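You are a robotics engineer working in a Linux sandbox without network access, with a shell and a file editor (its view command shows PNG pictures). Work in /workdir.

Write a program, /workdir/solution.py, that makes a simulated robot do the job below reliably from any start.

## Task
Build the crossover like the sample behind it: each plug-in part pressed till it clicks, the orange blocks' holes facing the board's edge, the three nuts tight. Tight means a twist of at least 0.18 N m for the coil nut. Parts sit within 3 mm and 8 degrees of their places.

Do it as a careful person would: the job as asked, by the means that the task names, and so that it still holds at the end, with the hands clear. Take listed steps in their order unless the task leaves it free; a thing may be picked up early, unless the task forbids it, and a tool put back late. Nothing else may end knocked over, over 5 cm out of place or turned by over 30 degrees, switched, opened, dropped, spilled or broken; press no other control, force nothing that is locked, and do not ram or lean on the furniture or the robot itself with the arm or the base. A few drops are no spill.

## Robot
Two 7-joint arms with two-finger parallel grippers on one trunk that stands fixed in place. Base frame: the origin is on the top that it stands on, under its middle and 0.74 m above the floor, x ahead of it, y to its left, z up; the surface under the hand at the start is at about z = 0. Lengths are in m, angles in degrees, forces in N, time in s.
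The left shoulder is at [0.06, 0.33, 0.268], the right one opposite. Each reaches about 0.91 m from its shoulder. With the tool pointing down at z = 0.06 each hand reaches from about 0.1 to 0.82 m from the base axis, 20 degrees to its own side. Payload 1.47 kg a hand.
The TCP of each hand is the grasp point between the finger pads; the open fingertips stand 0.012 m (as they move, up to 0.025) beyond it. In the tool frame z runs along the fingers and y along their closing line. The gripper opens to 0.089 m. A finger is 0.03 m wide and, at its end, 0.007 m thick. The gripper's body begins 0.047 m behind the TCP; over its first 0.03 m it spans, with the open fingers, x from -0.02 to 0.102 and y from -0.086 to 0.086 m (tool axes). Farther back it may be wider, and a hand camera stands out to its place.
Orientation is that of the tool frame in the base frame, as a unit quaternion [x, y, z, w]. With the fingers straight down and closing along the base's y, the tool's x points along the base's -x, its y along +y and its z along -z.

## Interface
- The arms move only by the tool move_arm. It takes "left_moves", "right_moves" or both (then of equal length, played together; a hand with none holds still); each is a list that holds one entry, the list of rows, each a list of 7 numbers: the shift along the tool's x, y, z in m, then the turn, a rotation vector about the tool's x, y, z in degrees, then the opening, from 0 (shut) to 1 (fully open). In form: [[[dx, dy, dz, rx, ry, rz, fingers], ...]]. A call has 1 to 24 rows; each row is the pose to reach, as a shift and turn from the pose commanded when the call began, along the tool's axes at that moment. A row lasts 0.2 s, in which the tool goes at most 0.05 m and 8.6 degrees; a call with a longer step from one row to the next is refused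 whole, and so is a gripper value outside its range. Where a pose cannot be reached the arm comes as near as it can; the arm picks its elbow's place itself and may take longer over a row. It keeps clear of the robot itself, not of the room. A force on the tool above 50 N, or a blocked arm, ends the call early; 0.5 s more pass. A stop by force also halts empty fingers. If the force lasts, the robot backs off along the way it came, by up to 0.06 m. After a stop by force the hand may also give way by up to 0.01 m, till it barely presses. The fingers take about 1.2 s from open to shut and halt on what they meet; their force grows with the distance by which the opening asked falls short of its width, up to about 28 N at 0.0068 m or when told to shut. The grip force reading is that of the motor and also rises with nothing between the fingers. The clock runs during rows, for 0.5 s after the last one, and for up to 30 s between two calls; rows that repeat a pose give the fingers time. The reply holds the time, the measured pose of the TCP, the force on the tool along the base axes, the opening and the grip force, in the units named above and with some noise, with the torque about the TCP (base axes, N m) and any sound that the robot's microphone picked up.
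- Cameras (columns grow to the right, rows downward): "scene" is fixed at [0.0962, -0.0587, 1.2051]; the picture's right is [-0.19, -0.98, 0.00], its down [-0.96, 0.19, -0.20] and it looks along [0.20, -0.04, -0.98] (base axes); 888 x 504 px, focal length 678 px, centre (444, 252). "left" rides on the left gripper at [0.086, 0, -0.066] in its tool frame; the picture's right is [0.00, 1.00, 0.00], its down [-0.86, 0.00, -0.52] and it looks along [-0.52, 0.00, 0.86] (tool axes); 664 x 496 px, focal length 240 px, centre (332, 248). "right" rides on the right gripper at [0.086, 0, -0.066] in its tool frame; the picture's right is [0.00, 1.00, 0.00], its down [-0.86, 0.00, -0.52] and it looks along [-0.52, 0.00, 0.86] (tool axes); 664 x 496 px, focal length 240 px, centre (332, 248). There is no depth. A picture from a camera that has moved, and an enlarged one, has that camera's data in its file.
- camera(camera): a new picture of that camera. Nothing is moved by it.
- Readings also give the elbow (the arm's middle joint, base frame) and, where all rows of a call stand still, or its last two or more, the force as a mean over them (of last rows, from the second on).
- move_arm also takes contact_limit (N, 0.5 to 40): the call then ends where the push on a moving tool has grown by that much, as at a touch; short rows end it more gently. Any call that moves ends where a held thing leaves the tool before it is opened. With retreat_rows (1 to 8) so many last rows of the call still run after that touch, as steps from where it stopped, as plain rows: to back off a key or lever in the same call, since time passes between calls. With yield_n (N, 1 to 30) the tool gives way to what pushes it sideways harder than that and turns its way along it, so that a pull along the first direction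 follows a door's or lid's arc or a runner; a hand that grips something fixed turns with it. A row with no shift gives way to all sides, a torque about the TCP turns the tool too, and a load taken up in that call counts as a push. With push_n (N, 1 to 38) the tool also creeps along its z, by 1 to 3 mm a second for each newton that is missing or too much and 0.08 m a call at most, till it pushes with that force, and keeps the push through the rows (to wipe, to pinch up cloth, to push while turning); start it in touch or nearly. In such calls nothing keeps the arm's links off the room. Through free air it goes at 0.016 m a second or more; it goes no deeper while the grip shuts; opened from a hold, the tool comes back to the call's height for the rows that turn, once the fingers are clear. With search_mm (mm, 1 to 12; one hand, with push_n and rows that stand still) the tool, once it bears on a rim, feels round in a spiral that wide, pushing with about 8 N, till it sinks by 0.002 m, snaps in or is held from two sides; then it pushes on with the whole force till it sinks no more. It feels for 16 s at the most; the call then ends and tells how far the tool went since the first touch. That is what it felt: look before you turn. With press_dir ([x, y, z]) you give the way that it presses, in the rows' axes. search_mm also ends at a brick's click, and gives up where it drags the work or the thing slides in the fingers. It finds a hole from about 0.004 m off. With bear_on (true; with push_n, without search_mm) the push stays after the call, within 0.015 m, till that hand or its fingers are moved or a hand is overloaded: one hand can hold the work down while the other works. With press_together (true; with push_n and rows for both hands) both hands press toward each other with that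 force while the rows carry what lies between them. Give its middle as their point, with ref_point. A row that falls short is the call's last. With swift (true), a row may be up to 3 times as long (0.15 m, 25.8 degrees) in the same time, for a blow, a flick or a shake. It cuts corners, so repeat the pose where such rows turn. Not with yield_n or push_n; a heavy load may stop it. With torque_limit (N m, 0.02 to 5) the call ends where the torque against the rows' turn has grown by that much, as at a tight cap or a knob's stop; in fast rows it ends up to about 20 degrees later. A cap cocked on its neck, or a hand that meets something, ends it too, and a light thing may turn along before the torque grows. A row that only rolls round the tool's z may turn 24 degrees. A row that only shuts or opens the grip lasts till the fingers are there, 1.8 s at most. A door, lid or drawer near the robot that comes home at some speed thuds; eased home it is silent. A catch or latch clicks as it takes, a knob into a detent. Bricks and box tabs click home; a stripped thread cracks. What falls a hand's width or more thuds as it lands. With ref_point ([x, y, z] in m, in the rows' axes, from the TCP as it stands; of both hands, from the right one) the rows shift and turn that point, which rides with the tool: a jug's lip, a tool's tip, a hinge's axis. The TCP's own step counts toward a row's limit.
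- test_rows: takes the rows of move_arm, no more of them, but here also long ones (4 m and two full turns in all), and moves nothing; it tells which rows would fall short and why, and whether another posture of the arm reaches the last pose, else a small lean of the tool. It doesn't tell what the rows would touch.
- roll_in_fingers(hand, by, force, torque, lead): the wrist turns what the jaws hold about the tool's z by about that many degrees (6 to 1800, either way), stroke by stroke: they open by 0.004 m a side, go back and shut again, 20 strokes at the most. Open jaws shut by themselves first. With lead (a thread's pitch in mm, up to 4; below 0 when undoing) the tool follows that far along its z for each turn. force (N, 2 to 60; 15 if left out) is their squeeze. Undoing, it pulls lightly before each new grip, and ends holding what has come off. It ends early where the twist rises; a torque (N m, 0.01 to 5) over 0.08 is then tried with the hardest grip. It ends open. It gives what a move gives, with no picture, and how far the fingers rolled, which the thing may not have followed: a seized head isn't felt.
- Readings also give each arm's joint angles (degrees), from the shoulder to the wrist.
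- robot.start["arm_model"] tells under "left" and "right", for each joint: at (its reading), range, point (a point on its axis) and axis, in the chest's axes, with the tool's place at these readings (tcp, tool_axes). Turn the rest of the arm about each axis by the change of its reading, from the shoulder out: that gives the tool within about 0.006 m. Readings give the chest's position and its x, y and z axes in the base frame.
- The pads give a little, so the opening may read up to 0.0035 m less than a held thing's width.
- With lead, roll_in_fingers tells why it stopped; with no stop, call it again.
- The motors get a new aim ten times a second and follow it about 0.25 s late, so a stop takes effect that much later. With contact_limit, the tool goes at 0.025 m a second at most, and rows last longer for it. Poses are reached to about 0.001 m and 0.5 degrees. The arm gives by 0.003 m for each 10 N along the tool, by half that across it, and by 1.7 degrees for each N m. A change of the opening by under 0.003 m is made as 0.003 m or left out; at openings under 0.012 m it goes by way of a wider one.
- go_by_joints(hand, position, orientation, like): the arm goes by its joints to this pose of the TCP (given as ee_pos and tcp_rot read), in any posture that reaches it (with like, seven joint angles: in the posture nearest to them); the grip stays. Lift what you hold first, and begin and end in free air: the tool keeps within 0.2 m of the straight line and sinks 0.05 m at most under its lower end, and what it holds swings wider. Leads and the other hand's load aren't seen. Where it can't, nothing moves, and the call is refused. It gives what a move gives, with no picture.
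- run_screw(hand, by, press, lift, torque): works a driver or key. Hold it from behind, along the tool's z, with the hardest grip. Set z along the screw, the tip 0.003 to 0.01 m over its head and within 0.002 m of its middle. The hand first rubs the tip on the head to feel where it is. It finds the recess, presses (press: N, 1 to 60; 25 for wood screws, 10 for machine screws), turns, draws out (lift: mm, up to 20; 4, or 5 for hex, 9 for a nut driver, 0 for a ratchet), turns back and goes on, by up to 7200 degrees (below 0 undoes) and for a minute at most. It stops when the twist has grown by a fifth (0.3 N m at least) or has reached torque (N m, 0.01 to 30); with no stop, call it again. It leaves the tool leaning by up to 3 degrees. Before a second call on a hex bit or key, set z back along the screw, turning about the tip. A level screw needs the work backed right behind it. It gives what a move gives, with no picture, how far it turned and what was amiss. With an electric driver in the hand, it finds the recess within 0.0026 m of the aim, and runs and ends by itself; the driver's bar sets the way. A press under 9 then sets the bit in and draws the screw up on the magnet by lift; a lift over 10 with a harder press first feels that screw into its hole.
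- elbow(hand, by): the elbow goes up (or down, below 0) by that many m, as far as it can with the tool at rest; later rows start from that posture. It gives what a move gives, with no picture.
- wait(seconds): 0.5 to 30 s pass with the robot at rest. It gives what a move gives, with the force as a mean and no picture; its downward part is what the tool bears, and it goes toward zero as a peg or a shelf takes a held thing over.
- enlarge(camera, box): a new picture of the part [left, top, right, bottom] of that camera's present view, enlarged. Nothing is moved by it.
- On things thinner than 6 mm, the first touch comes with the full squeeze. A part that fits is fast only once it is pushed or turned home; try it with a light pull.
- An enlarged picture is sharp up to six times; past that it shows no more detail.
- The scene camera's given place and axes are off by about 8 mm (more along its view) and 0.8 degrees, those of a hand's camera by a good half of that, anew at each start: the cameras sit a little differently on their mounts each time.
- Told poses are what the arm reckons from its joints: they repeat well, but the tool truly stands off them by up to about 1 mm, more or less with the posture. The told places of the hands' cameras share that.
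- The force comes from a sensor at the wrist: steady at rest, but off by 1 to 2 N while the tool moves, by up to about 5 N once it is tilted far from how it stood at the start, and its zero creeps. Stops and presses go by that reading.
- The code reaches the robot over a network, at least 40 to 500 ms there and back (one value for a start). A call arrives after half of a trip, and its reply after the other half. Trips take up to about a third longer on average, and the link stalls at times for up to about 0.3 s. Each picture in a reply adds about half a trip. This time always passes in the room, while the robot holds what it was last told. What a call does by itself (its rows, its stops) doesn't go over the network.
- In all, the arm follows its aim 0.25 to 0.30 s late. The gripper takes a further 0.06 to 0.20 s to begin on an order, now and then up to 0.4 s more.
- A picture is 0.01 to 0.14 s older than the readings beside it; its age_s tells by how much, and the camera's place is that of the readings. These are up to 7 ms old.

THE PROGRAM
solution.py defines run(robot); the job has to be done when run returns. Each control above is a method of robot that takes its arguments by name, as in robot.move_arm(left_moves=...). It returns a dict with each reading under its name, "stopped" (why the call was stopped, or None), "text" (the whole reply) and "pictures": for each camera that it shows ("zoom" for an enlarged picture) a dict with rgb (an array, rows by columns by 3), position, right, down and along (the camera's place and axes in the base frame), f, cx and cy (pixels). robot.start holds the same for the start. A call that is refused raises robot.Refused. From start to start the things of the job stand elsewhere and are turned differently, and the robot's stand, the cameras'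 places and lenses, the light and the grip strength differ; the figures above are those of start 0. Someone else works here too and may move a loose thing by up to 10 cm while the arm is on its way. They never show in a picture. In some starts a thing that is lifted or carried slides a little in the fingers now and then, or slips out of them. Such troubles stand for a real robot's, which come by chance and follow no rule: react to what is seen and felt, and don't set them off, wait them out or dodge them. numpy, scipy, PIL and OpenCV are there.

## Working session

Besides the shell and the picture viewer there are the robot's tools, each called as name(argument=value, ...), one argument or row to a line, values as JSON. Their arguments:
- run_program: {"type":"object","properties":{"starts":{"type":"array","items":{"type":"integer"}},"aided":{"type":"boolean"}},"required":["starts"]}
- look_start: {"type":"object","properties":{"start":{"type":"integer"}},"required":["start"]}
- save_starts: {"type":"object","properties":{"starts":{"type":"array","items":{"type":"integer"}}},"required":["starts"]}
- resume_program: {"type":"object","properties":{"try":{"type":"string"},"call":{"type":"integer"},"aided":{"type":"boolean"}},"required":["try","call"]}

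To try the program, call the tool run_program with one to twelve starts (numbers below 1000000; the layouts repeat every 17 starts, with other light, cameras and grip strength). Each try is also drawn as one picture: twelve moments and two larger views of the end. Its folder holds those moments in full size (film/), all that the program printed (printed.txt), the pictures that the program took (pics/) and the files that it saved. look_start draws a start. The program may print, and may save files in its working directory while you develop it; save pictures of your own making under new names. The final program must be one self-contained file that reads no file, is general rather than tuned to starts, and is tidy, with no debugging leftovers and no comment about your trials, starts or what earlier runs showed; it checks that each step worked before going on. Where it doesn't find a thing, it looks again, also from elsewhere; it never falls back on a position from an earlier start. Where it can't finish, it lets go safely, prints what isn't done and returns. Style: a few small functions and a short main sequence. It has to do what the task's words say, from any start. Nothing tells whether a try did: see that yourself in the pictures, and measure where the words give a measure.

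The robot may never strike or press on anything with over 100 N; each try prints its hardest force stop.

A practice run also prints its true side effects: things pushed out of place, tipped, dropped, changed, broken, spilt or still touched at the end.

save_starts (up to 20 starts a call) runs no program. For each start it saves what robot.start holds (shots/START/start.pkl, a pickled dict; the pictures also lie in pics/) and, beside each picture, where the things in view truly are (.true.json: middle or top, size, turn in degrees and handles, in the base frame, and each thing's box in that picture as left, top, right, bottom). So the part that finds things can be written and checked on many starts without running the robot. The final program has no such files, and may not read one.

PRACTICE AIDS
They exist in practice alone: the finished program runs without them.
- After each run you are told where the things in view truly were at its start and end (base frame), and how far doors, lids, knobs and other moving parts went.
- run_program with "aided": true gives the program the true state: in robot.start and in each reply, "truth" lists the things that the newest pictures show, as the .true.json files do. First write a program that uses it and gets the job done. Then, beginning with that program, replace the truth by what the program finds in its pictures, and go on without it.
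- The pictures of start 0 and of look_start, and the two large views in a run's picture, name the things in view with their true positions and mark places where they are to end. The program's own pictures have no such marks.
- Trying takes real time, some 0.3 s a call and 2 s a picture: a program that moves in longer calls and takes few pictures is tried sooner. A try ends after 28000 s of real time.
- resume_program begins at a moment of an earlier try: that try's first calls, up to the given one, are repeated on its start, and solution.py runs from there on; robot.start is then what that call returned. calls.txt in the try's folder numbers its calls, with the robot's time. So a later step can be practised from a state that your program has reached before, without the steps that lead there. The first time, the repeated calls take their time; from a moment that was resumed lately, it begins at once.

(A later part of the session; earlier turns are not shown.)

run_program(
  starts=[170,171,172,173,174,175,176,177,178,179,180,181],
)

```text
start 170: the program ran to its end; ended at 2099 s after 1087 calls; force stops 0; side effects: none; picture: runs/038_start170/film.png
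truly, at the start (base frame, m): crossover board middle [0.254, -0.121, 0.026], turned -89.0 degrees; large coil middle [0.107, -0.129, 0.016], turned -177.0 degrees; medium coil middle [0.178, 0.098, 0.014], turned 33.0 degrees; small coil middle [0.165, 0.265, 0.011], turned 178.0 degrees; coil nut middle [0.372, 0.061, 0.009], turned -75.0 degrees; coil nut middle [0.272, 0.158, 0.009], turned -109.0 degrees; coil nut middle [0.401, 0.271, 0.009], turned -167.0 degrees; round capacitor middle [0.339, -0.521, 0.013], turned 37.0 degrees; film capacitor middle [0.371, -0.349, 0.009], turned 159.0 degrees; film capacitor middle [0.423, -0.497, 0.007], turned -168.0 degrees; power resistor middle [0.153, -0.379, 0.006], turned -31.0 degrees; power resistor middle [0.429, 0.182, 0.006], turned -16.0 degrees; terminal block middle [0.107, -0.243, 0.011], turned -88.0 degrees; terminal block middle [0.278, -0.323, 0.011], turned -101.0 degrees; terminal block middle [0.295, -0.366, 0.008], turned -167.0 degrees; level link middle [0.349, -0.585, 0.007], turned -33.0 degrees
truly, at the end (base frame, m): crossover board middle [0.253, -0.121, 0.026], turned -89.0 degrees; large coil middle [0.306, -0.018, 0.026], turned -146.0 degrees; medium coil middle [0.308, -0.113, 0.023], turned -28.0 degrees; small coil middle [0.309, -0.198, 0.021], turned -103.0 degrees; coil nut middle [0.307, -0.019, 0.05], turned -168.0 degrees; coil nut middle [0.308, -0.113, 0.045], turned 180.0 degrees; coil nut middle [0.31, -0.199, 0.04], turned 130.0 degrees; round capacitor middle [0.24, -0.052, 0.031], turned -83.0 degrees; round capacitor middle [0.239, 0.0, 0.031], turned 59.0 degrees; film capacitor middle [0.241, -0.11, 0.025], turned -89.0 degrees; film capacitor middle [0.242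, -0.167, 0.022], turned -89.0 degrees; power resistor middle [0.265, -0.233, 0.019], turned 91.0 degrees; power resistor middle [0.227, -0.234, 0.019], turned -89.0 degrees; terminal block middle [0.182, -0.053, 0.021], turned -89.0 degrees; terminal block middle [0.183, -0.105, 0.021], turned -89.0 degrees; terminal block middle [0.181, -0.001, 0.021], turned -89.0 degrees

start 171: the program ran to its end; ended at 2401 s after 1253 calls; force stops 0; side effects: none; picture: runs/038_start171/film.png
truly, at the start (base frame, m): crossover board middle [0.3, -0.1, 0.026], turned -90.0 degrees; large coil middle [0.136, 0.165, 0.016], turned -169.0 degrees; medium coil middle [0.461, -0.064, 0.014], turned -72.0 degrees; small coil middle [0.141, -0.031, 0.011], turned 171.0 degrees; coil nut middle [0.472, 0.046, 0.009], turned 90.0 degrees; coil nut middle [0.304, 0.097, 0.009], turned -6.0 degrees; coil nut middle [0.349, 0.107, 0.009], turned -78.0 degrees; round capacitor middle [0.298, -0.514, 0.013], turned -31.0 degrees; round capacitor middle [0.334, -0.299, 0.013], turned -10.0 degrees; film capacitor middle [0.218, -0.43, 0.009], turned 170.0 degrees; film capacitor middle [0.145, -0.105, 0.007], turned 14.0 degrees; power resistor middle [0.144, -0.449, 0.006], turned -141.0 degrees; power resistor middle [0.494, 0.148, 0.006], turned -172.0 degrees; terminal block middle [0.226, -0.306, 0.011], turned -102.0 degrees; terminal block middle [0.435, -0.338, 0.011], turned -103.0 degrees; terminal block middle [0.272, -0.452, 0.008], turned -76.0 degrees
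truly, at the end (base frame, m): crossover board middle [0.3, -0.1, 0.026], turned -90.0 degrees; large coil middle [0.354, 0.003, 0.026], turned -174.0 degrees; medium coil middle [0.355, -0.092, 0.023], turned 40.0 degrees; small coil middle [0.356, -0.178, 0.021], turned 145.0 degrees; coil nut middle [0.355, -0.178, 0.04], turned -65.0 degrees; coil nut middle [0.355, 0.002, 0.05], turned -26.0 degrees; coil nut middle [0.355, -0.092, 0.045], turned -123.0 degrees; round capacitor middle [0.288, -0.03, 0.031], turned -48.0 degrees; round capacitor middle [0.288, 0.022, 0.031], turned 59.0 degrees; film capacitor middle [0.288, -0.088, 0.025], turned -90.0 degrees; film capacitor middle [0.288, -0.145, 0.022], turned 90.0 degrees; power resistor middle [0.272, -0.212, 0.019], turned -90.0 degrees; power resistor middle [0.31, -0.212, 0.019], turned -90.0 degrees; terminal block middle [0.23, -0.03, 0.021], turned -90.0 degrees; terminal block middle [0.23, 0.022, 0.021], turned -90.0 degrees; terminal block middle [0.23, -0.082, 0.021], turned -90.0 degrees

start 172: the program ran to its end; ended at 1838 s after 959 calls; force stops 0; side effects: none; picture: runs/038_start172/film.png
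truly, at the start (base frame, m): crossover board middle [0.3, -0.2, 0.026], turned -90.0 degrees; large coil middle [0.324, 0.221, 0.016], turned 96.0 degrees; medium coil middle [0.285, 0.05, 0.014], turned 26.0 degrees; small coil middle [0.601, 0.125, 0.011], turned 54.0 degrees; coil nut middle [0.352, -0.002, 0.009], turned -114.0 degrees; coil nut middle [0.406, -0.001, 0.009], turned -15.0 degrees; coil nut middle [0.418, 0.072, 0.009], turned -176.0 degrees; round capacitor middle [0.104, -0.506, 0.013], turned -50.0 degrees; round capacitor middle [0.158, -0.168, 0.013], turned -137.0 degrees; film capacitor middle [0.492, -0.529, 0.009], turned 43.0 degrees; film capacitor middle [0.52, -0.421, 0.007], turned -166.0 degrees; power resistor middle [0.425, -0.456, 0.006], turned -132.0 degrees; power resistor middle [0.153, 0.043, 0.006], turned 146.0 degrees; terminal block middle [0.243, -0.47, 0.008], turned -144.0 degrees; terminal block middle [0.358, -0.409, 0.008], turned -28.0 degrees; terminal block middle [0.272, -0.55, 0.011], turned -42.0 degrees
truly, at the end (base frame, m): crossover board middle [0.3, -0.2, 0.026], turned -90.0 degrees; large coil middle [0.354, -0.099, 0.026], turned 94.0 degrees; medium coil middle [0.355, -0.192, 0.023], turned 5.0 degrees; small coil middle [0.355, -0.278, 0.021], turned 77.0 degrees; coil nut middle [0.355, -0.098, 0.05], turned -104.0 degrees; coil nut middle [0.355, -0.192, 0.045], turned -69.0 degrees; coil nut middle [0.355, -0.278, 0.04], turned 111.0 degrees; round capacitor middle [0.288, -0.13, 0.031], turned 69.0 degrees; round capacitor middle [0.288, -0.078, 0.031], turned 35.0 degrees; film capacitor middle [0.288, -0.188, 0.025], turned -90.0 degrees; film capacitor middle [0.288, -0.245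, 0.022], turned 90.0 degrees; power resistor middle [0.31, -0.312, 0.019], turned 90.0 degrees; power resistor middle [0.272, -0.312, 0.019], turned 90.0 degrees; terminal block middle [0.23, -0.13, 0.021], turned -90.0 degrees; terminal block middle [0.23, -0.078, 0.021], turned -90.0 degrees; terminal block middle [0.23, -0.182, 0.021], turned -90.0 degrees

start 173: the program ran to its end; ended at 1769 s after 942 calls; force stops 0; side effects: none; picture: runs/038_start173/film.png
truly, at the start (base frame, m): crossover board middle [0.266, 0.027, 0.026], turned -84.0 degrees; large coil middle [0.228, 0.37, 0.016], turned 76.0 degrees; medium coil middle [0.047, 0.2, 0.014], turned 34.0 degrees; small coil middle [0.548, 0.19, 0.011], turned 64.0 degrees; coil nut middle [0.444, 0.186, 0.009], turned -53.0 degrees; coil nut middle [0.488, 0.269, 0.009], turned -128.0 degrees; coil nut middle [0.36, 0.358, 0.009], turned -122.0 degrees; round capacitor middle [0.39, -0.265, 0.013], turned -104.0 degrees; round capacitor middle [0.098, -0.073, 0.013], turned -109.0 degrees; film capacitor middle [0.28, -0.265, 0.009], turned 125.0 degrees; film capacitor middle [0.432, -0.203, 0.007], turned 167.0 degrees; power resistor middle [0.23, -0.421, 0.006], turned 100.0 degrees; power resistor middle [0.352, 0.484, 0.006], turned -103.0 degrees; terminal block middle [0.143, -0.177, 0.011], turned -93.0 degrees; terminal block middle [0.452, -0.289, 0.011], turned -95.0 degrees; terminal block middle [0.34, -0.29, 0.011], turned -74.0 degrees
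truly, at the end (base frame, m): crossover board middle [0.265, 0.026, 0.026], turned -84.0 degrees; large coil middle [0.309, 0.134, 0.026], turned -163.0 degrees; medium coil middle [0.32, 0.04, 0.023], turned 172.0 degrees; small coil middle [0.329, -0.046, 0.021], turned 15.0 degrees; coil nut middle [0.309, 0.134, 0.05], turned -64.0 degrees; coil nut middle [0.329, -0.045, 0.04], turned -177.0 degrees; coil nut middle [0.319, 0.04, 0.045], turned -173.0 degrees; round capacitor middle [0.246, 0.095, 0.031], turned -148.0 degrees; round capacitor middle [0.24, 0.146, 0.031], turned 32.0 degrees; film capacitor middle [0.252, 0.037, 0.025], turned -84.0 degrees; film capacitor middle [0.259, -0.02, 0.022], turned -83.0 degrees; power resistor middle [0.25, -0.088, 0.019], turned -84.0 degrees; power resistor middle [0.288, -0.084, 0.019], turned 96.0 degrees; terminal block middle [0.182, 0.14, 0.021], turned -84.0 degrees; terminal block middle [0.194, 0.036, 0.021], turned -83.0 degrees; terminal block middle [0.188, 0.088, 0.021], turned -83.0 degrees

start 174: the program ran to its end; ended at 1934 s after 962 calls; force stops 0; side effects: none; picture: runs/038_start174/film.png
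truly, at the start (base frame, m): crossover board middle [0.273, -0.123, 0.026], turned -92.0 degrees; large coil middle [0.175, 0.216, 0.016], turned -42.0 degrees; medium coil middle [0.391, 0.361, 0.014], turned -5.0 degrees; small coil middle [0.222, 0.132, 0.011], turned 97.0 degrees; coil nut middle [0.35, 0.155, 0.009], turned -71.0 degrees; coil nut middle [0.417, 0.073, 0.009], turned -116.0 degrees; coil nut middle [0.373, 0.203, 0.009], turned 89.0 degrees; round capacitor middle [0.428, -0.078, 0.013], turned -44.0 degrees; round capacitor middle [0.409, -0.218, 0.013], turned -73.0 degrees; film capacitor middle [0.46, -0.15, 0.009], turned 84.0 degrees; film capacitor middle [0.32, -0.587, 0.007], turned -169.0 degrees; power resistor middle [0.142, -0.389, 0.006], turned -78.0 degrees; power resistor middle [0.428, 0.004, 0.006], turned -120.0 degrees; terminal block middle [0.208, -0.323, 0.011], turned -66.0 degrees; terminal block middle [0.295, -0.374, 0.008], turned -150.0 degrees; terminal block middle [0.191, -0.367, 0.008], turned 81.0 degrees
truly, at the end (base frame, m): crossover board middle [0.273, -0.124, 0.026], turned -92.0 degrees; large coil middle [0.331, -0.023, 0.026], turned 3.0 degrees; medium coil middle [0.328, -0.118, 0.023], turned -102.0 degrees; small coil middle [0.325, -0.203, 0.021], turned 65.0 degrees; coil nut middle [0.328, -0.117, 0.045], turned -108.0 degrees; coil nut middle [0.331, -0.023, 0.05], turned -112.0 degrees; coil nut middle [0.326, -0.203, 0.04], turned 15.0 degrees; round capacitor middle [0.264, -0.001, 0.031], turned 136.0 degrees; round capacitor middle [0.263, -0.053, 0.031], turned 142.0 degrees; film capacitor middle [0.261, -0.111, 0.025], turned 88.0 degrees; film capacitor middle [0.26, -0.168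, 0.022], turned -92.0 degrees; power resistor middle [0.28, -0.236, 0.019], turned -92.0 degrees; power resistor middle [0.242, -0.235, 0.019], turned 88.0 degrees; terminal block middle [0.206, 0.0, 0.021], turned -91.0 degrees; terminal block middle [0.203, -0.104, 0.021], turned -92.0 degrees; terminal block middle [0.205, -0.052, 0.021], turned -92.0 degrees

start 175: the program ran to its end; ended at 2078 s after 1071 calls; force stops 0; side effects: none; picture: runs/038_start175/film.png
truly, at the start (base frame, m): crossover board middle [0.3, 0.3, 0.026], turned -90.0 degrees; large coil middle [0.61, 0.55, 0.016], turned 138.0 degrees; medium coil middle [0.324, 0.694, 0.014], turned 98.0 degrees; small coil middle [0.134, 0.52, 0.011], turned 130.0 degrees; coil nut middle [0.325, 0.498, 0.009], turned 120.0 degrees; coil nut middle [0.448, 0.545, 0.009], turned -58.0 degrees; coil nut middle [0.436, 0.759, 0.009], turned 164.0 degrees; round capacitor middle [0.37, -0.104, 0.013], turned 151.0 degrees; round capacitor middle [0.128, 0.233, 0.013], turned -74.0 degrees; film capacitor middle [0.519, -0.005, 0.009], turned 177.0 degrees; film capacitor middle [0.329, 0.1, 0.007], turned 5.0 degrees; power resistor middle [0.424, 0.017, 0.006], turned -162.0 degrees; power resistor middle [0.396, 0.627, 0.006], turned -132.0 degrees; terminal block middle [0.169, 0.076, 0.011], turned -103.0 degrees; terminal block middle [0.313, -0.011, 0.011], turned -103.0 degrees; terminal block middle [0.161, 0.002, 0.011], turned -103.0 degrees
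truly, at the end (base frame, m): crossover board middle [0.3, 0.3, 0.026], turned -90.0 degrees; large coil middle [0.356, 0.402, 0.026], turned 110.0 degrees; medium coil middle [0.356, 0.308, 0.023], turned 50.0 degrees; small coil middle [0.355, 0.221, 0.021], turned 51.0 degrees; coil nut middle [0.355, 0.308, 0.045], turned 79.0 degrees; coil nut middle [0.354, 0.222, 0.04], turned -130.0 degrees; coil nut middle [0.355, 0.402, 0.05], turned 111.0 degrees; round capacitor middle [0.288, 0.37, 0.031], turned -26.0 degrees; round capacitor middle [0.288, 0.422, 0.031], turned -32.0 degrees; film capacitor middle [0.288, 0.312, 0.025], turned -90.0 degrees; film capacitor middle [0.288, 0.255, 0.022], turned -90.0 degrees; power resistor middle [0.309, 0.188, 0.019], turned -90.0 degrees; power resistor middle [0.271, 0.188, 0.019], turned -90.0 degrees; terminal block middle [0.23, 0.423, 0.021], turned -90.0 degrees; terminal block middle [0.23, 0.371, 0.021], turned -90.0 degrees; terminal block middle [0.23, 0.319, 0.021], turned -90.0 degrees

start 176: the program ran to its end; ended at 1879 s after 978 calls; force stops 0; side effects: none; picture: runs/038_start176/film.png
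truly, at the start (base frame, m): crossover board middle [0.263, -0.093, 0.026], turned -170.0 degrees; large coil middle [0.603, 0.138, 0.016], turned 66.0 degrees; medium coil middle [0.332, 0.183, 0.014], turned 165.0 degrees; small coil middle [0.077, 0.206, 0.011], turned 13.0 degrees; coil nut middle [0.328, 0.093, 0.009], turned 51.0 degrees; coil nut middle [0.5, 0.146, 0.009], turned -129.0 degrees; coil nut middle [0.348, 0.271, 0.009], turned -86.0 degrees; round capacitor middle [0.372, -0.251, 0.013], turned 100.0 degrees; round capacitor middle [0.233, -0.253, 0.013], turned -15.0 degrees; film capacitor middle [0.44, -0.302, 0.009], turned -1.0 degrees; film capacitor middle [0.506, -0.384, 0.007], turned 64.0 degrees; power resistor middle [0.372, -0.539, 0.006], turned 15.0 degrees; power resistor middle [0.229, 0.143, 0.006], turned 172.0 degrees; terminal block middle [0.307, -0.262, 0.011], turned -122.0 degrees; terminal block middle [0.406, -0.393, 0.011], turned -114.0 degrees; terminal block middle [0.347, -0.349, 0.008], turned 142.0 degrees
truly, at the end (base frame, m): crossover board middle [0.262, -0.092, 0.026], turned -170.0 degrees; large coil middle [0.373, -0.129, 0.026], turned 99.0 degrees; medium coil middle [0.279, -0.145, 0.023], turned 111.0 degrees; small coil middle [0.195, -0.16, 0.021], turned -38.0 degrees; coil nut middle [0.372, -0.128, 0.05], turned 30.0 degrees; coil nut middle [0.28, -0.145, 0.045], turned 160.0 degrees; coil nut middle [0.195, -0.16, 0.04], turned -179.0 degrees; round capacitor middle [0.329, -0.068, 0.031], turned -56.0 degrees; round capacitor middle [0.38, -0.059, 0.031], turned -123.0 degrees; film capacitor middle [0.272, -0.078, 0.025], turned -170.0 degrees; film capacitor middle [0.216,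 -0.088, 0.022], turned 10.0 degrees; power resistor middle [0.147, -0.084, 0.019], turned -170.0 degrees; power resistor middle [0.154, -0.121, 0.019], turned 10.0 degrees; terminal block middle [0.37, -0.002, 0.021], turned -170.0 degrees; terminal block middle [0.268, -0.02, 0.021], turned -170.0 degrees; terminal block middle [0.319, -0.011, 0.021], turned -170.0 degrees

start 177: the program ran to its end; ended at 2304 s after 1058 calls; force stops 0; side effects: none; picture: runs/038_start177/film.png
truly, at the start (base frame, m): crossover board middle [0.293, 0.099, 0.026], turned -91.0 degrees; large coil middle [0.365, 0.546, 0.016], turned 112.0 degrees; medium coil middle [0.11, 0.446, 0.014], turned -58.0 degrees; small coil middle [0.289, 0.349, 0.011], turned -66.0 degrees; coil nut middle [0.357, 0.338, 0.009], turned 84.0 degrees; coil nut middle [0.409, 0.301, 0.009], turned -126.0 degrees; coil nut middle [0.339, 0.421, 0.009], turned -111.0 degrees; round capacitor middle [0.538, -0.11, 0.013], turned -131.0 degrees; round capacitor middle [0.122, -0.192, 0.013], turned -64.0 degrees; film capacitor middle [0.384, -0.151, 0.009], turned 6.0 degrees; film capacitor middle [0.252, -0.315, 0.007], turned 131.0 degrees; power resistor middle [0.578, -0.249, 0.006], turned 91.0 degrees; power resistor middle [0.477, 0.252, 0.006], turned -146.0 degrees; terminal block middle [0.355, -0.102, 0.008], turned 124.0 degrees; terminal block middle [0.302, -0.084, 0.011], turned -116.0 degrees; terminal block middle [0.195, -0.198, 0.011], turned -85.0 degrees
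truly, at the end (base frame, m): crossover board middle [0.292, 0.099, 0.026], turned -91.0 degrees; large coil middle [0.348, 0.2, 0.026], turned 38.0 degrees; medium coil middle [0.348, 0.106, 0.023], turned 119.0 degrees; small coil middle [0.345, 0.02, 0.021], turned -131.0 degrees; coil nut middle [0.347, 0.106, 0.045], turned 16.0 degrees; coil nut middle [0.349, 0.2, 0.05], turned -176.0 degrees; coil nut middle [0.346, 0.021, 0.04], turned 163.0 degrees; round capacitor middle [0.282, 0.17, 0.031], turned 107.0 degrees; round capacitor middle [0.282, 0.222, 0.031], turned 71.0 degrees; film capacitor middle [0.281, 0.112, 0.025], turned 89.0 degrees; film capacitor middle [0.28, 0.055, 0.022], turned -91.0 degrees; power resistor middle [0.263, -0.012, 0.019], turned -91.0 degrees; power resistor middle [0.301, -0.013, 0.019], turned -91.0 degrees; terminal block middle [0.224, 0.223, 0.021], turned -91.0 degrees; terminal block middle [0.224, 0.171, 0.021], turned -91.0 degrees; terminal block middle [0.223, 0.119, 0.021], turned -91.0 degrees

start 178: the program ran to its end; ended at 1992 s after 1028 calls; force stops 0; side effects: none; picture: runs/038_start178/film.png
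truly, at the start (base frame, m): crossover board middle [0.281, -0.053, 0.026], turned -92.0 degrees; large coil middle [0.063, 0.114, 0.016], turned -144.0 degrees; medium coil middle [0.334, 0.225, 0.014], turned 14.0 degrees; small coil middle [0.272, 0.35, 0.011], turned 4.0 degrees; coil nut middle [0.435, -0.007, 0.009], turned 69.0 degrees; coil nut middle [0.413, 0.151, 0.009], turned -84.0 degrees; coil nut middle [0.456, 0.272, 0.009], turned 91.0 degrees; round capacitor middle [0.165, -0.447, 0.013], turned -81.0 degrees; round capacitor middle [0.264, -0.559, 0.013], turned -99.0 degrees; film capacitor middle [0.477, -0.212, 0.009], turned -159.0 degrees; film capacitor middle [0.215, -0.52, 0.007], turned 14.0 degrees; power resistor middle [0.178, -0.283, 0.006], turned -17.0 degrees; power resistor middle [0.417, -0.081, 0.006], turned 108.0 degrees; terminal block middle [0.259, -0.273, 0.008], turned -27.0 degrees; terminal block middle [0.383, -0.312, 0.011], turned -142.0 degrees; terminal block middle [0.277, -0.46, 0.011], turned -88.0 degrees
truly, at the end (base frame, m): crossover board middle [0.282, -0.053, 0.026], turned -92.0 degrees; large coil middle [0.342, 0.046, 0.026], turned 111.0 degrees; medium coil middle [0.337, -0.047, 0.023], turned -24.0 degrees; small coil middle [0.333, -0.134, 0.021], turned 34.0 degrees; coil nut middle [0.341, 0.046, 0.05], turned -49.0 degrees; coil nut middle [0.337, -0.048, 0.045], turned -179.0 degrees; coil nut middle [0.333, -0.134, 0.04], turned 43.0 degrees; round capacitor middle [0.275, 0.069, 0.031], turned 17.0 degrees; round capacitor middle [0.273, 0.017, 0.031], turned 63.0 degrees; film capacitor middle [0.27, -0.041, 0.025], turned 88.0 degrees; film capacitor middle [0.268, -0.098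, 0.022], turned -93.0 degrees; power resistor middle [0.249, -0.164, 0.019], turned -92.0 degrees; power resistor middle [0.287, -0.166, 0.019], turned 88.0 degrees; terminal block middle [0.217, 0.071, 0.021], turned -93.0 degrees; terminal block middle [0.215, 0.019, 0.021], turned -92.0 degrees; terminal block middle [0.213, -0.032, 0.021], turned -92.0 degrees

start 179: the program ran to its end; ended at 2782 s after 1236 calls; force stops 0; side effects: none; picture: runs/038_start179/film.png
truly, at the start (base frame, m): crossover board middle [0.3, -0.1, 0.026], turned -90.0 degrees; large coil middle [0.136, -0.107, 0.016], turned 165.0 degrees; medium coil middle [0.397, 0.337, 0.014], turned -66.0 degrees; small coil middle [0.159, 0.214, 0.011], turned 161.0 degrees; coil nut middle [0.339, 0.139, 0.009], turned -18.0 degrees; coil nut middle [0.291, 0.102, 0.009], turned 73.0 degrees; coil nut middle [0.46, 0.088, 0.009], turned 10.0 degrees; round capacitor middle [0.428, -0.507, 0.013], turned 157.0 degrees; round capacitor middle [0.448, -0.078, 0.013], turned -24.0 degrees; film capacitor middle [0.411, -0.316, 0.009], turned 123.0 degrees; film capacitor middle [0.359, -0.531, 0.007], turned -57.0 degrees; power resistor middle [0.411, -0.424, 0.006], turned -58.0 degrees; power resistor middle [0.188, 0.101, 0.006], turned -156.0 degrees; terminal block middle [0.358, -0.341, 0.011], turned -102.0 degrees; terminal block middle [0.274, -0.47, 0.008], turned -69.0 degrees; level link middle [0.197, -0.558, 0.007], turned -48.0 degrees
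truly, at the end (base frame, m): crossover board middle [0.299, -0.101, 0.026], turned -90.0 degrees; large coil middle [0.354, 0.0, 0.026], turned -136.0 degrees; medium coil middle [0.354, -0.094, 0.023], turned -140.0 degrees; small coil middle [0.354, -0.18, 0.021], turned -174.0 degrees; coil nut middle [0.354, -0.179, 0.04], turned -72.0 degrees; coil nut middle [0.354, 0.001, 0.05], turned 32.0 degrees; coil nut middle [0.354, -0.093, 0.045], turned 72.0 degrees; round capacitor middle [0.287, -0.031, 0.031], turned 3.0 degrees; round capacitor middle [0.287, 0.021, 0.031], turned -58.0 degrees; film capacitor middle [0.287, -0.089, 0.025], turned -90.0 degrees; film capacitor middle [0.287, -0.146, 0.022], turned -90.0 degrees; power resistor middle [0.271, -0.213, 0.019], turned -90.0 degrees; power resistor middle [0.308, -0.213, 0.019], turned -90.0 degrees; terminal block middle [0.229, 0.021, 0.021], turned -91.0 degrees; terminal block middle [0.229, -0.031, 0.021], turned -90.0 degrees; terminal block middle [0.229, -0.083, 0.021], turned -90.0 degrees

start 180: the program ran to its end; ended at 2803 s after 1528 calls; force stops 0; side effects: none; picture: runs/038_start180/film.png
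truly, at the start (base frame, m): crossover board middle [0.308, 0.036, 0.026], turned 97.0 degrees; large coil middle [0.189, 0.39, 0.016], turned -83.0 degrees; medium coil middle [0.09, 0.189, 0.014], turned 151.0 degrees; small coil middle [0.494, 0.458, 0.011], turned -163.0 degrees; coil nut middle [0.316, 0.281, 0.009], turned -7.0 degrees; coil nut middle [0.318, 0.356, 0.009], turned -122.0 degrees; coil nut middle [0.422, 0.302, 0.009], turned 41.0 degrees; round capacitor middle [0.574, -0.265, 0.013], turned -96.0 degrees; film capacitor middle [0.129, -0.029, 0.009], turned 63.0 degrees; film capacitor middle [0.426, -0.357, 0.007], turned 23.0 degrees; power resistor middle [0.38, -0.285, 0.006], turned -33.0 degrees; power resistor middle [0.42, 0.361, 0.006], turned 5.0 degrees; terminal block middle [0.159, -0.159, 0.011], turned -99.0 degrees; terminal block middle [0.349, -0.159, 0.008], turned -58.0 degrees; terminal block middle [0.293, -0.341, 0.011], turned -32.0 degrees; sample crossover middle [0.579, -0.053, 0.082], turned -95.0 degrees
truly, at the end (base frame, m): crossover board middle [0.308, 0.036, 0.026], turned 97.0 degrees; large coil middle [0.266, -0.073, 0.026], turned -61.0 degrees; medium coil middle [0.253, 0.021, 0.023], turned 147.0 degrees; small coil middle [0.243, 0.107, 0.021], turned 134.0 degrees; coil nut middle [0.266, -0.072, 0.05], turned -107.0 degrees; coil nut middle [0.243, 0.107, 0.04], turned -123.0 degrees; coil nut middle [0.254, 0.021, 0.045], turned -28.0 degrees; round capacitor middle [0.328, -0.032, 0.031], turned -157.0 degrees; round capacitor middle [0.335, -0.084, 0.031], turned 100.0 degrees; film capacitor middle [0.321, 0.026, 0.025], turned -83.0 degrees; film capacitor middle [0.314, 0.082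, 0.022], turned -83.0 degrees; power resistor middle [0.284, 0.146, 0.019], turned 97.0 degrees; power resistor middle [0.321, 0.151, 0.019], turned -83.0 degrees; terminal block middle [0.386, -0.025, 0.021], turned 97.0 degrees; terminal block middle [0.392, -0.076, 0.021], turned 97.0 degrees; terminal block middle [0.379, 0.027, 0.021], turned 97.0 degrees

start 181: the program ran to its end; ended at 2284 s after 990 calls; force stops 0; side effects: none; picture: runs/038_start181/film.png
truly, at the start (base frame, m): crossover board middle [0.26, -0.271, 0.026], turned -101.0 degrees; medium coil middle [0.244, -0.028, 0.014], turned -161.0 degrees; small coil middle [0.514, -0.071, 0.011], turned -62.0 degrees; coil nut middle [0.414, -0.13, 0.009], turned -179.0 degrees; coil nut middle [0.477, -0.011, 0.009], turned -65.0 degrees; coil nut middle [0.557, 0.052, 0.009], turned -62.0 degrees; round capacitor middle [0.564, -0.631, 0.013], turned -33.0 degrees; round capacitor middle [0.397, -0.63, 0.013], turned 20.0 degrees; film capacitor middle [0.519, -0.516, 0.009], turned 145.0 degrees; film capacitor middle [0.384, -0.502, 0.007], turned -109.0 degrees; power resistor middle [0.494, -0.71, 0.006], turned 129.0 degrees; power resistor middle [0.118, -0.055, 0.006], turned -104.0 degrees; terminal block middle [0.343, -0.485, 0.011], turned -98.0 degrees; terminal block middle [0.418, -0.551, 0.011], turned -144.0 degrees; terminal block middle [0.145, -0.602, 0.008], turned 174.0 degrees; level link middle [0.179, -0.504, 0.007], turned 162.0 degrees
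truly, at the end (base frame, m): crossover board middle [0.26, -0.271, 0.026], turned -101.0 degrees; large coil middle [0.332, -0.182, 0.026], turned -146.0 degrees; medium coil middle [0.316, -0.273, 0.023], turned -168.0 degrees; small coil middle [0.299, -0.358, 0.021], turned -84.0 degrees; coil nut middle [0.333, -0.181, 0.05], turned 15.0 degrees; coil nut middle [0.316, -0.274, 0.045], turned -121.0 degrees; coil nut middle [0.3, -0.358, 0.04], turned 134.0 degrees; round capacitor middle [0.261, -0.2, 0.031], turned 103.0 degrees; round capacitor middle [0.271, -0.149, 0.031], turned 49.0 degrees; film capacitor middle [0.251, -0.257, 0.025], turned -101.0 degrees; film capacitor middle [0.24, -0.313, 0.022], turned -101.0 degrees; power resistor middle [0.212, -0.376, 0.019], turned -101.0 degrees; power resistor middle [0.249, -0.383, 0.019], turned 79.0 degrees; terminal block middle [0.214, -0.138, 0.021], turned -101.0 degrees; terminal block middle [0.195, -0.241, 0.021], turned -101.0 degrees; terminal block middle [0.204, -0.19, 0.021], turned -101.0 degrees
```

```bash
cd /workdir; ls runs/038_start170 runs/038_start170/film; for d in runs/038_*; do echo "$d: printed=[$(cat $d/printed.txt)]"; done; head -5 runs/038_start170/calls.txt | cut -c1-300; grep -c . runs/038_start170/calls.txt; grep -h -o -E "snap|thud|crack|left the tool|rose to the torque" runs/038_*/calls.txt | sort | uniq -c
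```

```text
runs/038_start170:
calls.txt
film
film.png
pics
printed.txt
solution.py

runs/038_start170/film:
00_0s.png
01_48s.png
02_118s.png
03_193s.png
04_301s.png
05_468s.png
06_713s.png
07_879s.png
08_1083s.png
09_1334s.png
10_1745s.png
11_2099s.png
runs/038_start170: printed=[]
runs/038_start171: printed=[]
runs/038_start172: printed=[]
runs/038_start173: printed=[]
runs/038_start174: printed=[]
runs/038_start175: printed=[]
runs/038_start176: printed=[]
runs/038_start177: printed=[]
runs/038_start178: printed=[]
runs/038_start179: printed=[]
runs/038_start180: printed=[]
runs/038_start181: printed=[]
1 1.6 s move_arm
2 3.0 s move_arm
3 6.0 s go_by_joints
4 7.0 s go_by_joints
5 9.2 s go_by_joints
1086
```

```bash
cd /workdir; cat dev/tile.py; ls view | head; python - <<'E'
from PIL import Image
import glob
for f in sorted(glob.glob('/workdir/runs/038_start17[01]/film/11_*.png')): print(f, Image.open(f).size)
E
ls runs/038_start170/pics | tail -5; ls runs/038_start170/pics | wc -l; sort -k4 runs/038_start170/calls.txt | cut -d' ' -f4- | sort | uniq -c
```

```text
import sys,cv2,numpy as np
# usage: tile.py out cols scale files...
out,cols,scale=sys.argv[1],int(sys.argv[2]),float(sys.argv[3])
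ims=[]
for f in sys.argv[4:]:
    a=cv2.imread(f); a=cv2.resize(a,(int(664*scale),int(496*scale)) if a.shape[1]!=888 else (int(664*scale),int(664*scale*504/888)),interpolation=cv2.INTER_AREA)
    b=np.zeros((int(496*scale),int(664*scale),3),np.uint8); b[:a.shape[0],:a.shape[1]]=a
    cv2.putText(b,f.split('/')[-1][:-4],(3,14),0,0.45,(0,255,255),1); ims.append(b)
while len(ims)%cols: ims.append(ims[0]*0)
cv2.imwrite(out,np.vstack([np.hstack(ims[i:i+cols]) for i in range(0,len(ims),cols)]))
a.png
b.png
scenes0.png
scenes1.png
scenes2.png
/workdir/runs/038_start170/film/11_2099s.png (640, 400)
/workdir/runs/038_start171/film/11_2401s.png (640, 400)
987_right.png
989_zoom.json
989_zoom.png
992_right.json
992_right.png
404
     95 camera
    104 enlarge
    278 go_by_joints
    365 move_arm
     45 roll_in_fingers
    199 wait
```

View /workdir/runs/038_start180/film.png

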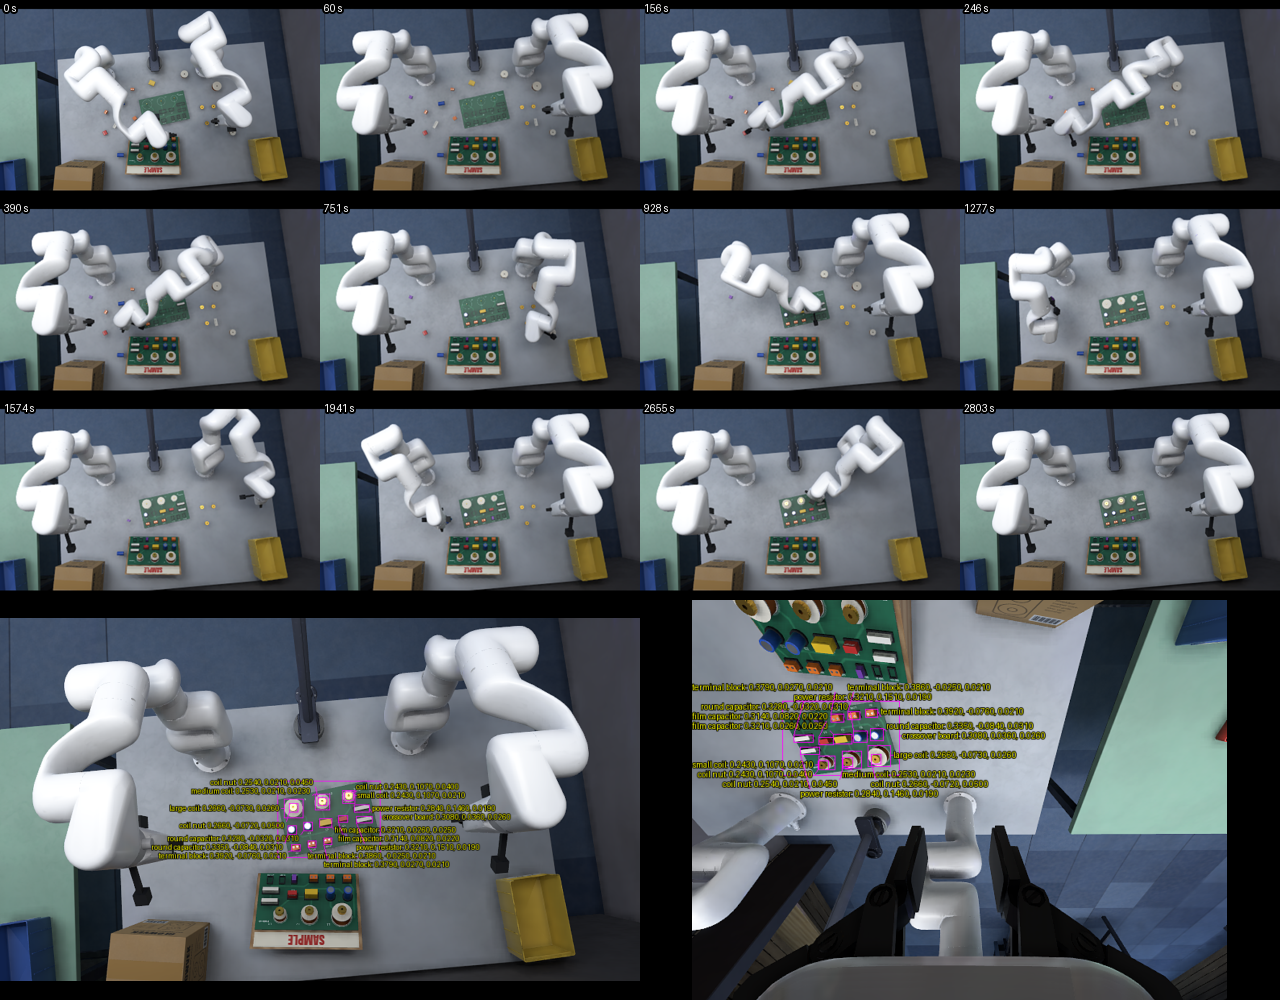

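```bash
cd /workdir; cat > dev/ends.py <<'E'
import sys,glob,cv2,numpy as np
ims=[]
for d in sorted(glob.glob(f'/workdir/runs/{sys.argv[1]}_start*')):
    a=cv2.imread(glob.glob(d+'/film/11_*.png')[0])
    h=cv2.cvtColor(a,cv2.COLOR_BGR2HSV)
    m=((h[...,0]>60)&(h[...,0]<90)&(h[...,1]>110)&(h[...,2]<170)&(h[...,2]>30)).astype(np.uint8)
    m=cv2.morphologyEx(m,cv2.MORPH_OPEN,np.ones((2,2)))
    ys,xs=np.nonzero(m); cx,cy=int(np.median(xs)),int(np.median(ys))
    a=cv2.copyMakeBorder(a,120,120,120,120,cv2.BORDER_CONSTANT)
    c=cv2.resize(a[cy+120-95:cy+120+85,cx+120-80:cx+120+80],None,fx=2.8,fy=2.8,interpolation=cv2.INTER_CUBIC)
    c=np.uint8(255*(c/255)**.8)
    cv2.putText(c,d[-3:],(3,20),0,0.7,(0,255,255),2); ims.append(c)
while len(ims)%4: ims.append(ims[0]*0)
cv2.imwrite('/workdir/view/a.png',np.vstack([np.hstack(ims[i:i+4]) for i in range(0,len(ims),4)]))
E
python dev/ends.py 038
```

```text
(no output)
```

View /workdir/view/a.png

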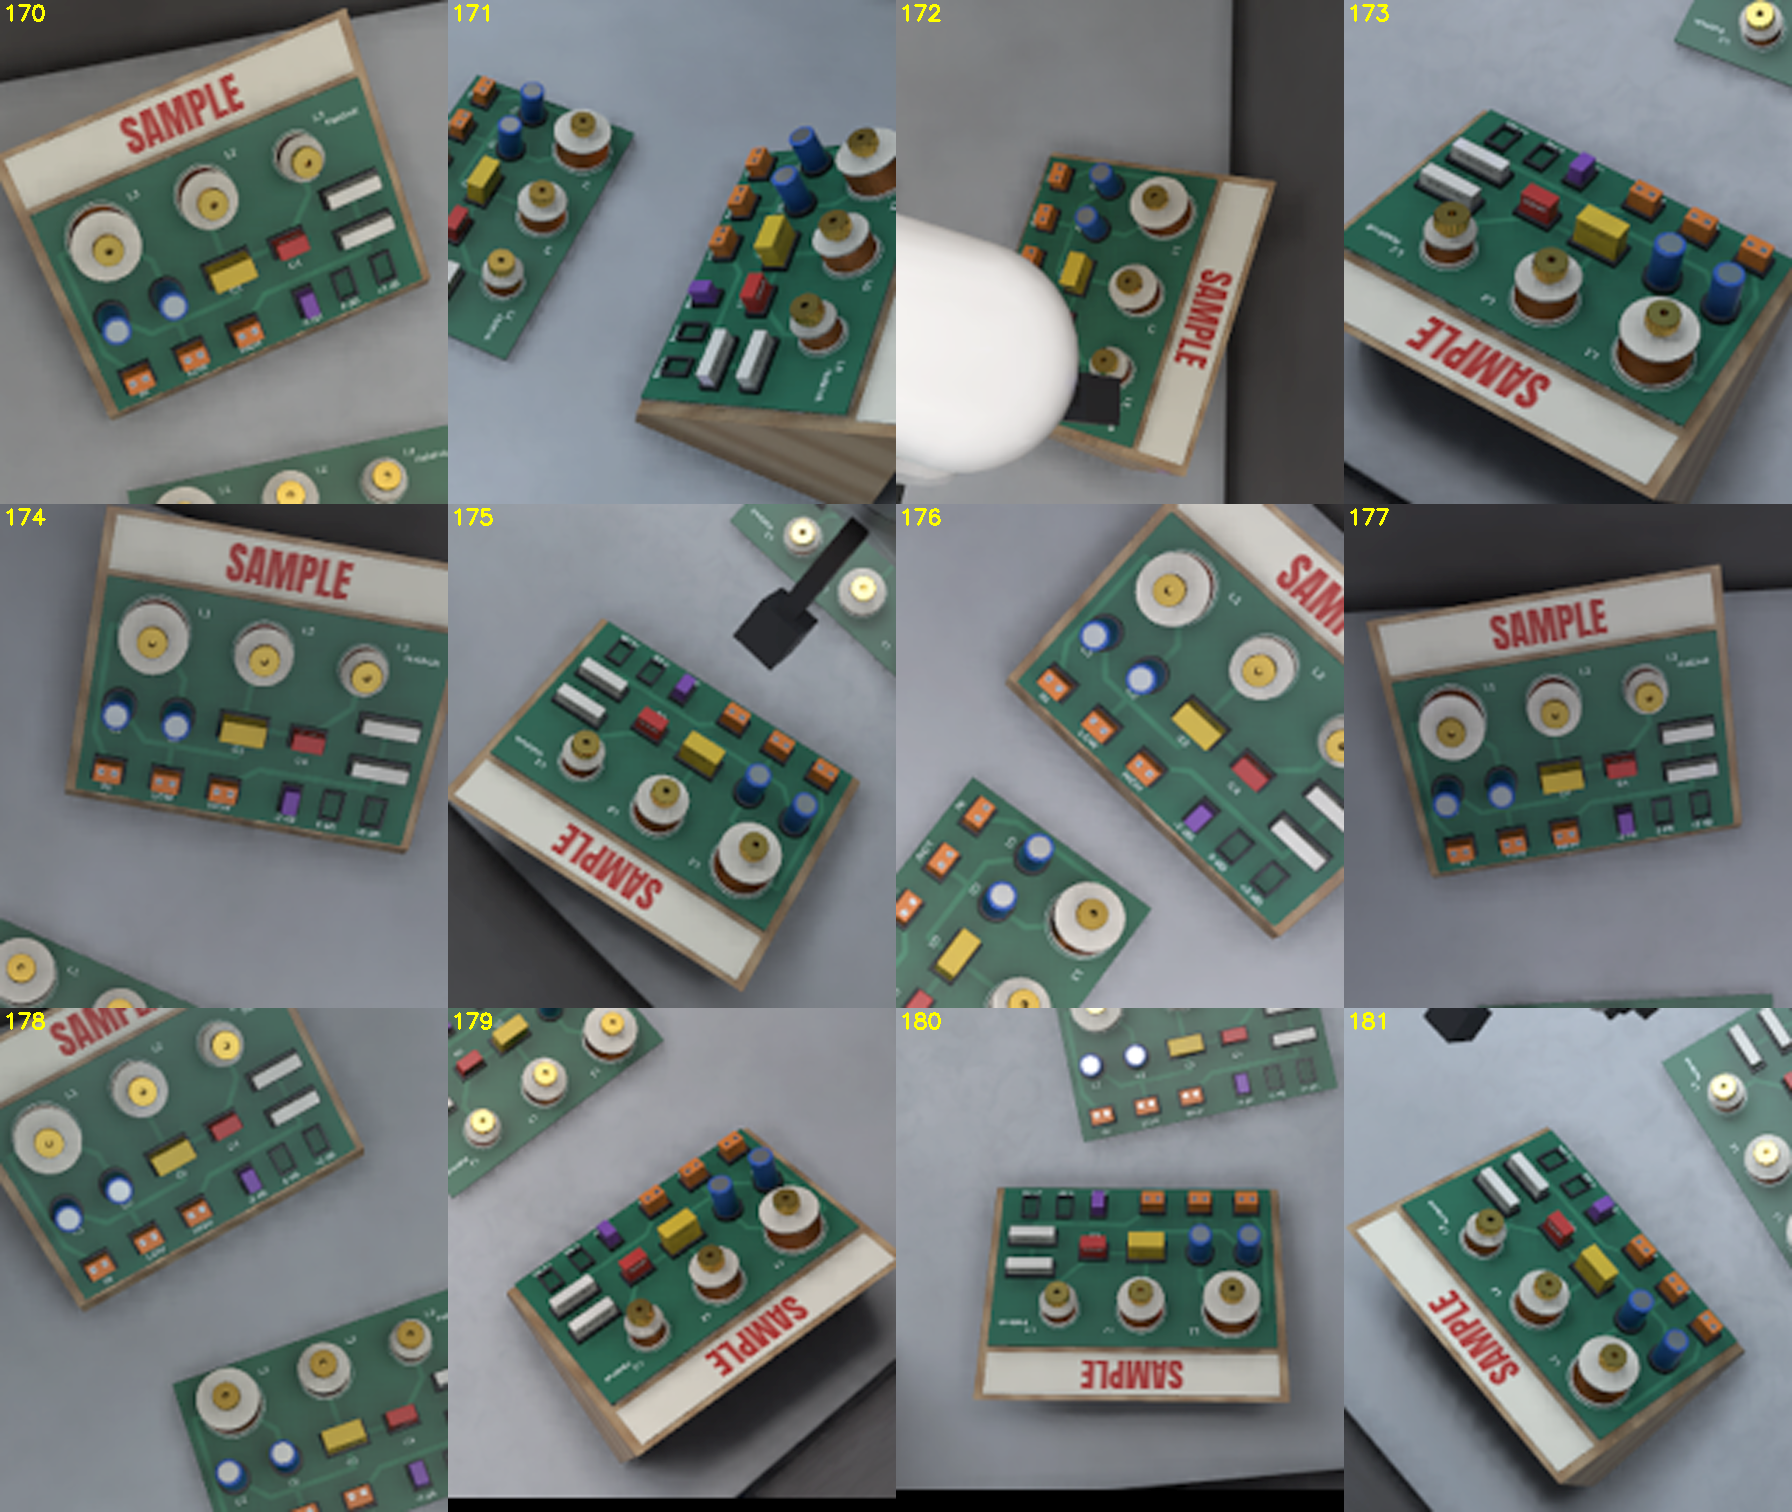

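```bash
cd /workdir; cat > dev/ends.py <<'E'
import sys,glob,cv2,numpy as np
ims=[]
for d in sorted(glob.glob(f'/workdir/runs/{sys.argv[1]}_start*')):
    a=cv2.imread(glob.glob(d+'/film/11_*.png')[0]); b=cv2.imread(glob.glob(d+'/film/00_*.png')[0])
    h=cv2.cvtColor(a,cv2.COLOR_BGR2HSV)
    m=((h[...,0]>55)&(h[...,0]<92)&(h[...,1]>45)&(h[...,2]>30)).astype(np.uint8)
    m=cv2.morphologyEx(m,cv2.MORPH_CLOSE,np.ones((5,5)))
    n,l,st,ce=cv2.connectedComponentsWithStats(m)
    ch=(abs(a.astype(int)-b).max(-1)>50)
    best=max((i for i in range(1,n) if 1200<st[i,4]<20000),key=lambda i:(ch&(cv2.morphologyEx(np.uint8(l==i),cv2.MORPH_CLOSE,np.ones((21,21)))>0)).sum()/st[i,4]-norm if (norm:=abs(ce[i]-[320,200]).sum()/300) else 0)
    cx,cy=map(int,ce[best])
    a=cv2.copyMakeBorder(a,120,120,120,120,cv2.BORDER_CONSTANT)
    c=cv2.resize(a[cy+120-65:cy+120+65,cx+120-75:cx+120+75],None,fx=2.6,fy=2.6,interpolation=cv2.INTER_CUBIC)
    cv2.putText(c,d[-3:],(3,20),0,0.7,(0,255,255),2); ims.append(c)
while len(ims)%4: ims.append(ims[0]*0)
cv2.imwrite('/workdir/view/a.png',np.vstack([np.hstack(ims[i:i+4]) for i in range(0,len(ims),4)]))
E
python dev/ends.py 038
```

```text
(no output)
```

View /workdir/view/a.png

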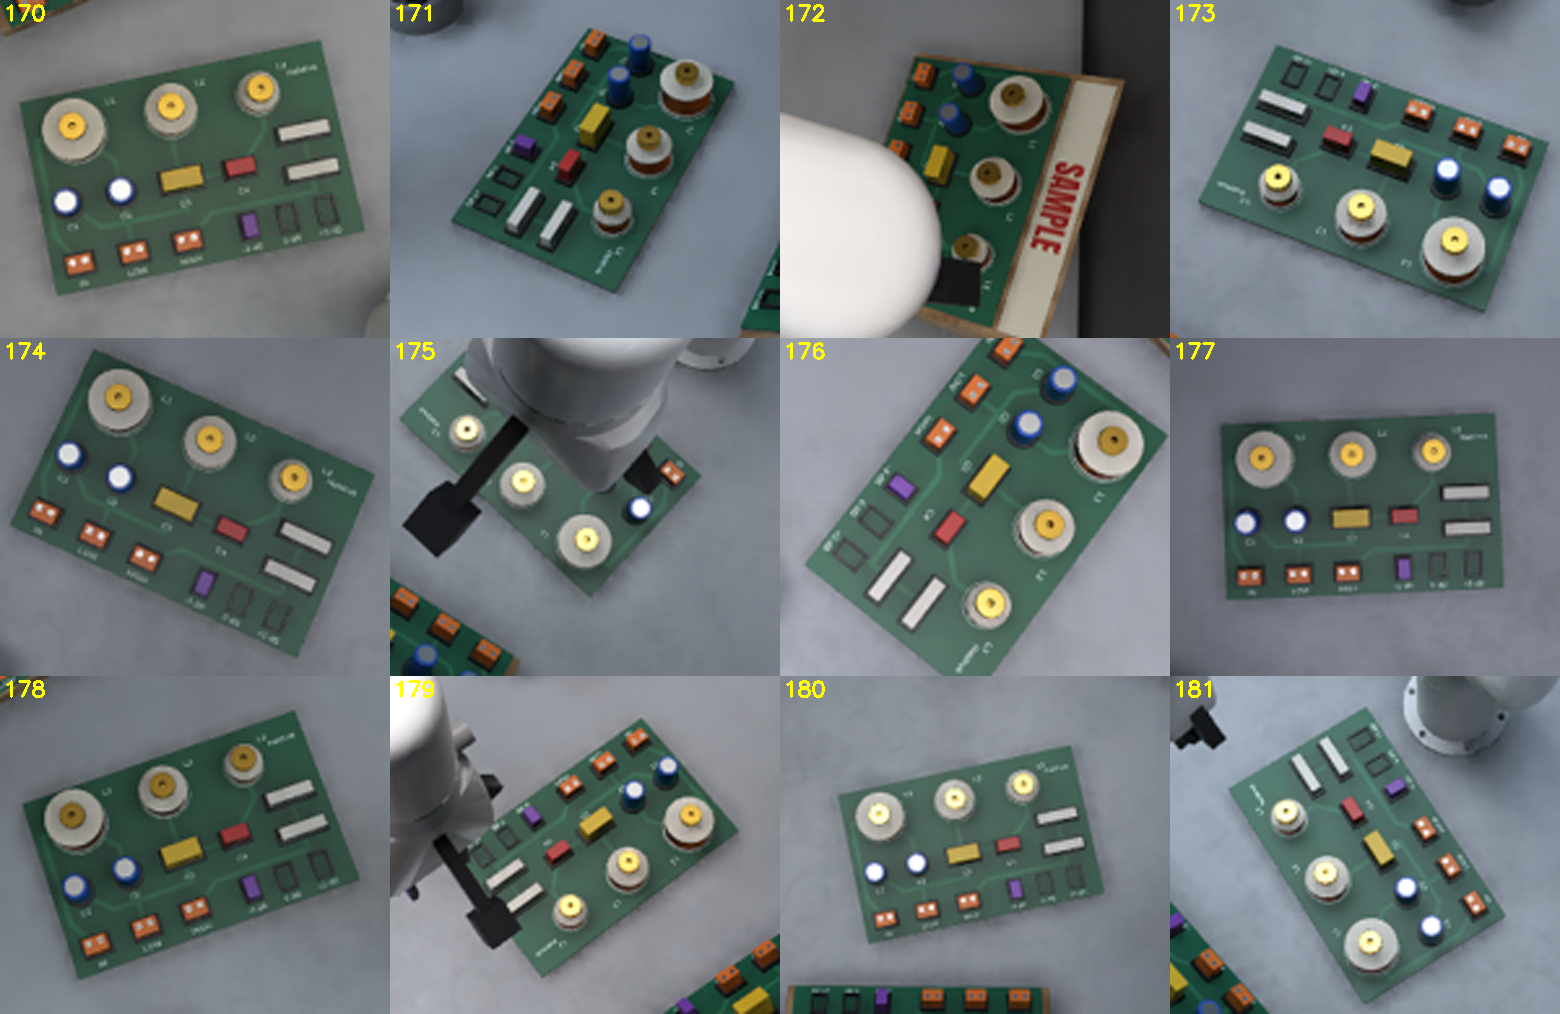

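```bash
cd /workdir; fs=""; for s in 172 175; do fs="$fs $(ls -v runs/038_start$s/pics/*_left.png runs/038_start$s/pics/*_right.png | sort -t/ -k4 -n | tail -4 | tr '\n' ' ')"; done; python dev/tile.py view/a.png 4 0.65 $fs; echo $fs
```

```text
runs/038_start172/pics/926_right.png runs/038_start172/pics/967_right.png runs/038_start172/pics/981_right.png runs/038_start172/pics/986_right.png runs/038_start175/pics/1037_left.png runs/038_start175/pics/1082_left.png runs/038_start175/pics/1096_left.png runs/038_start175/pics/1101_left.png
```

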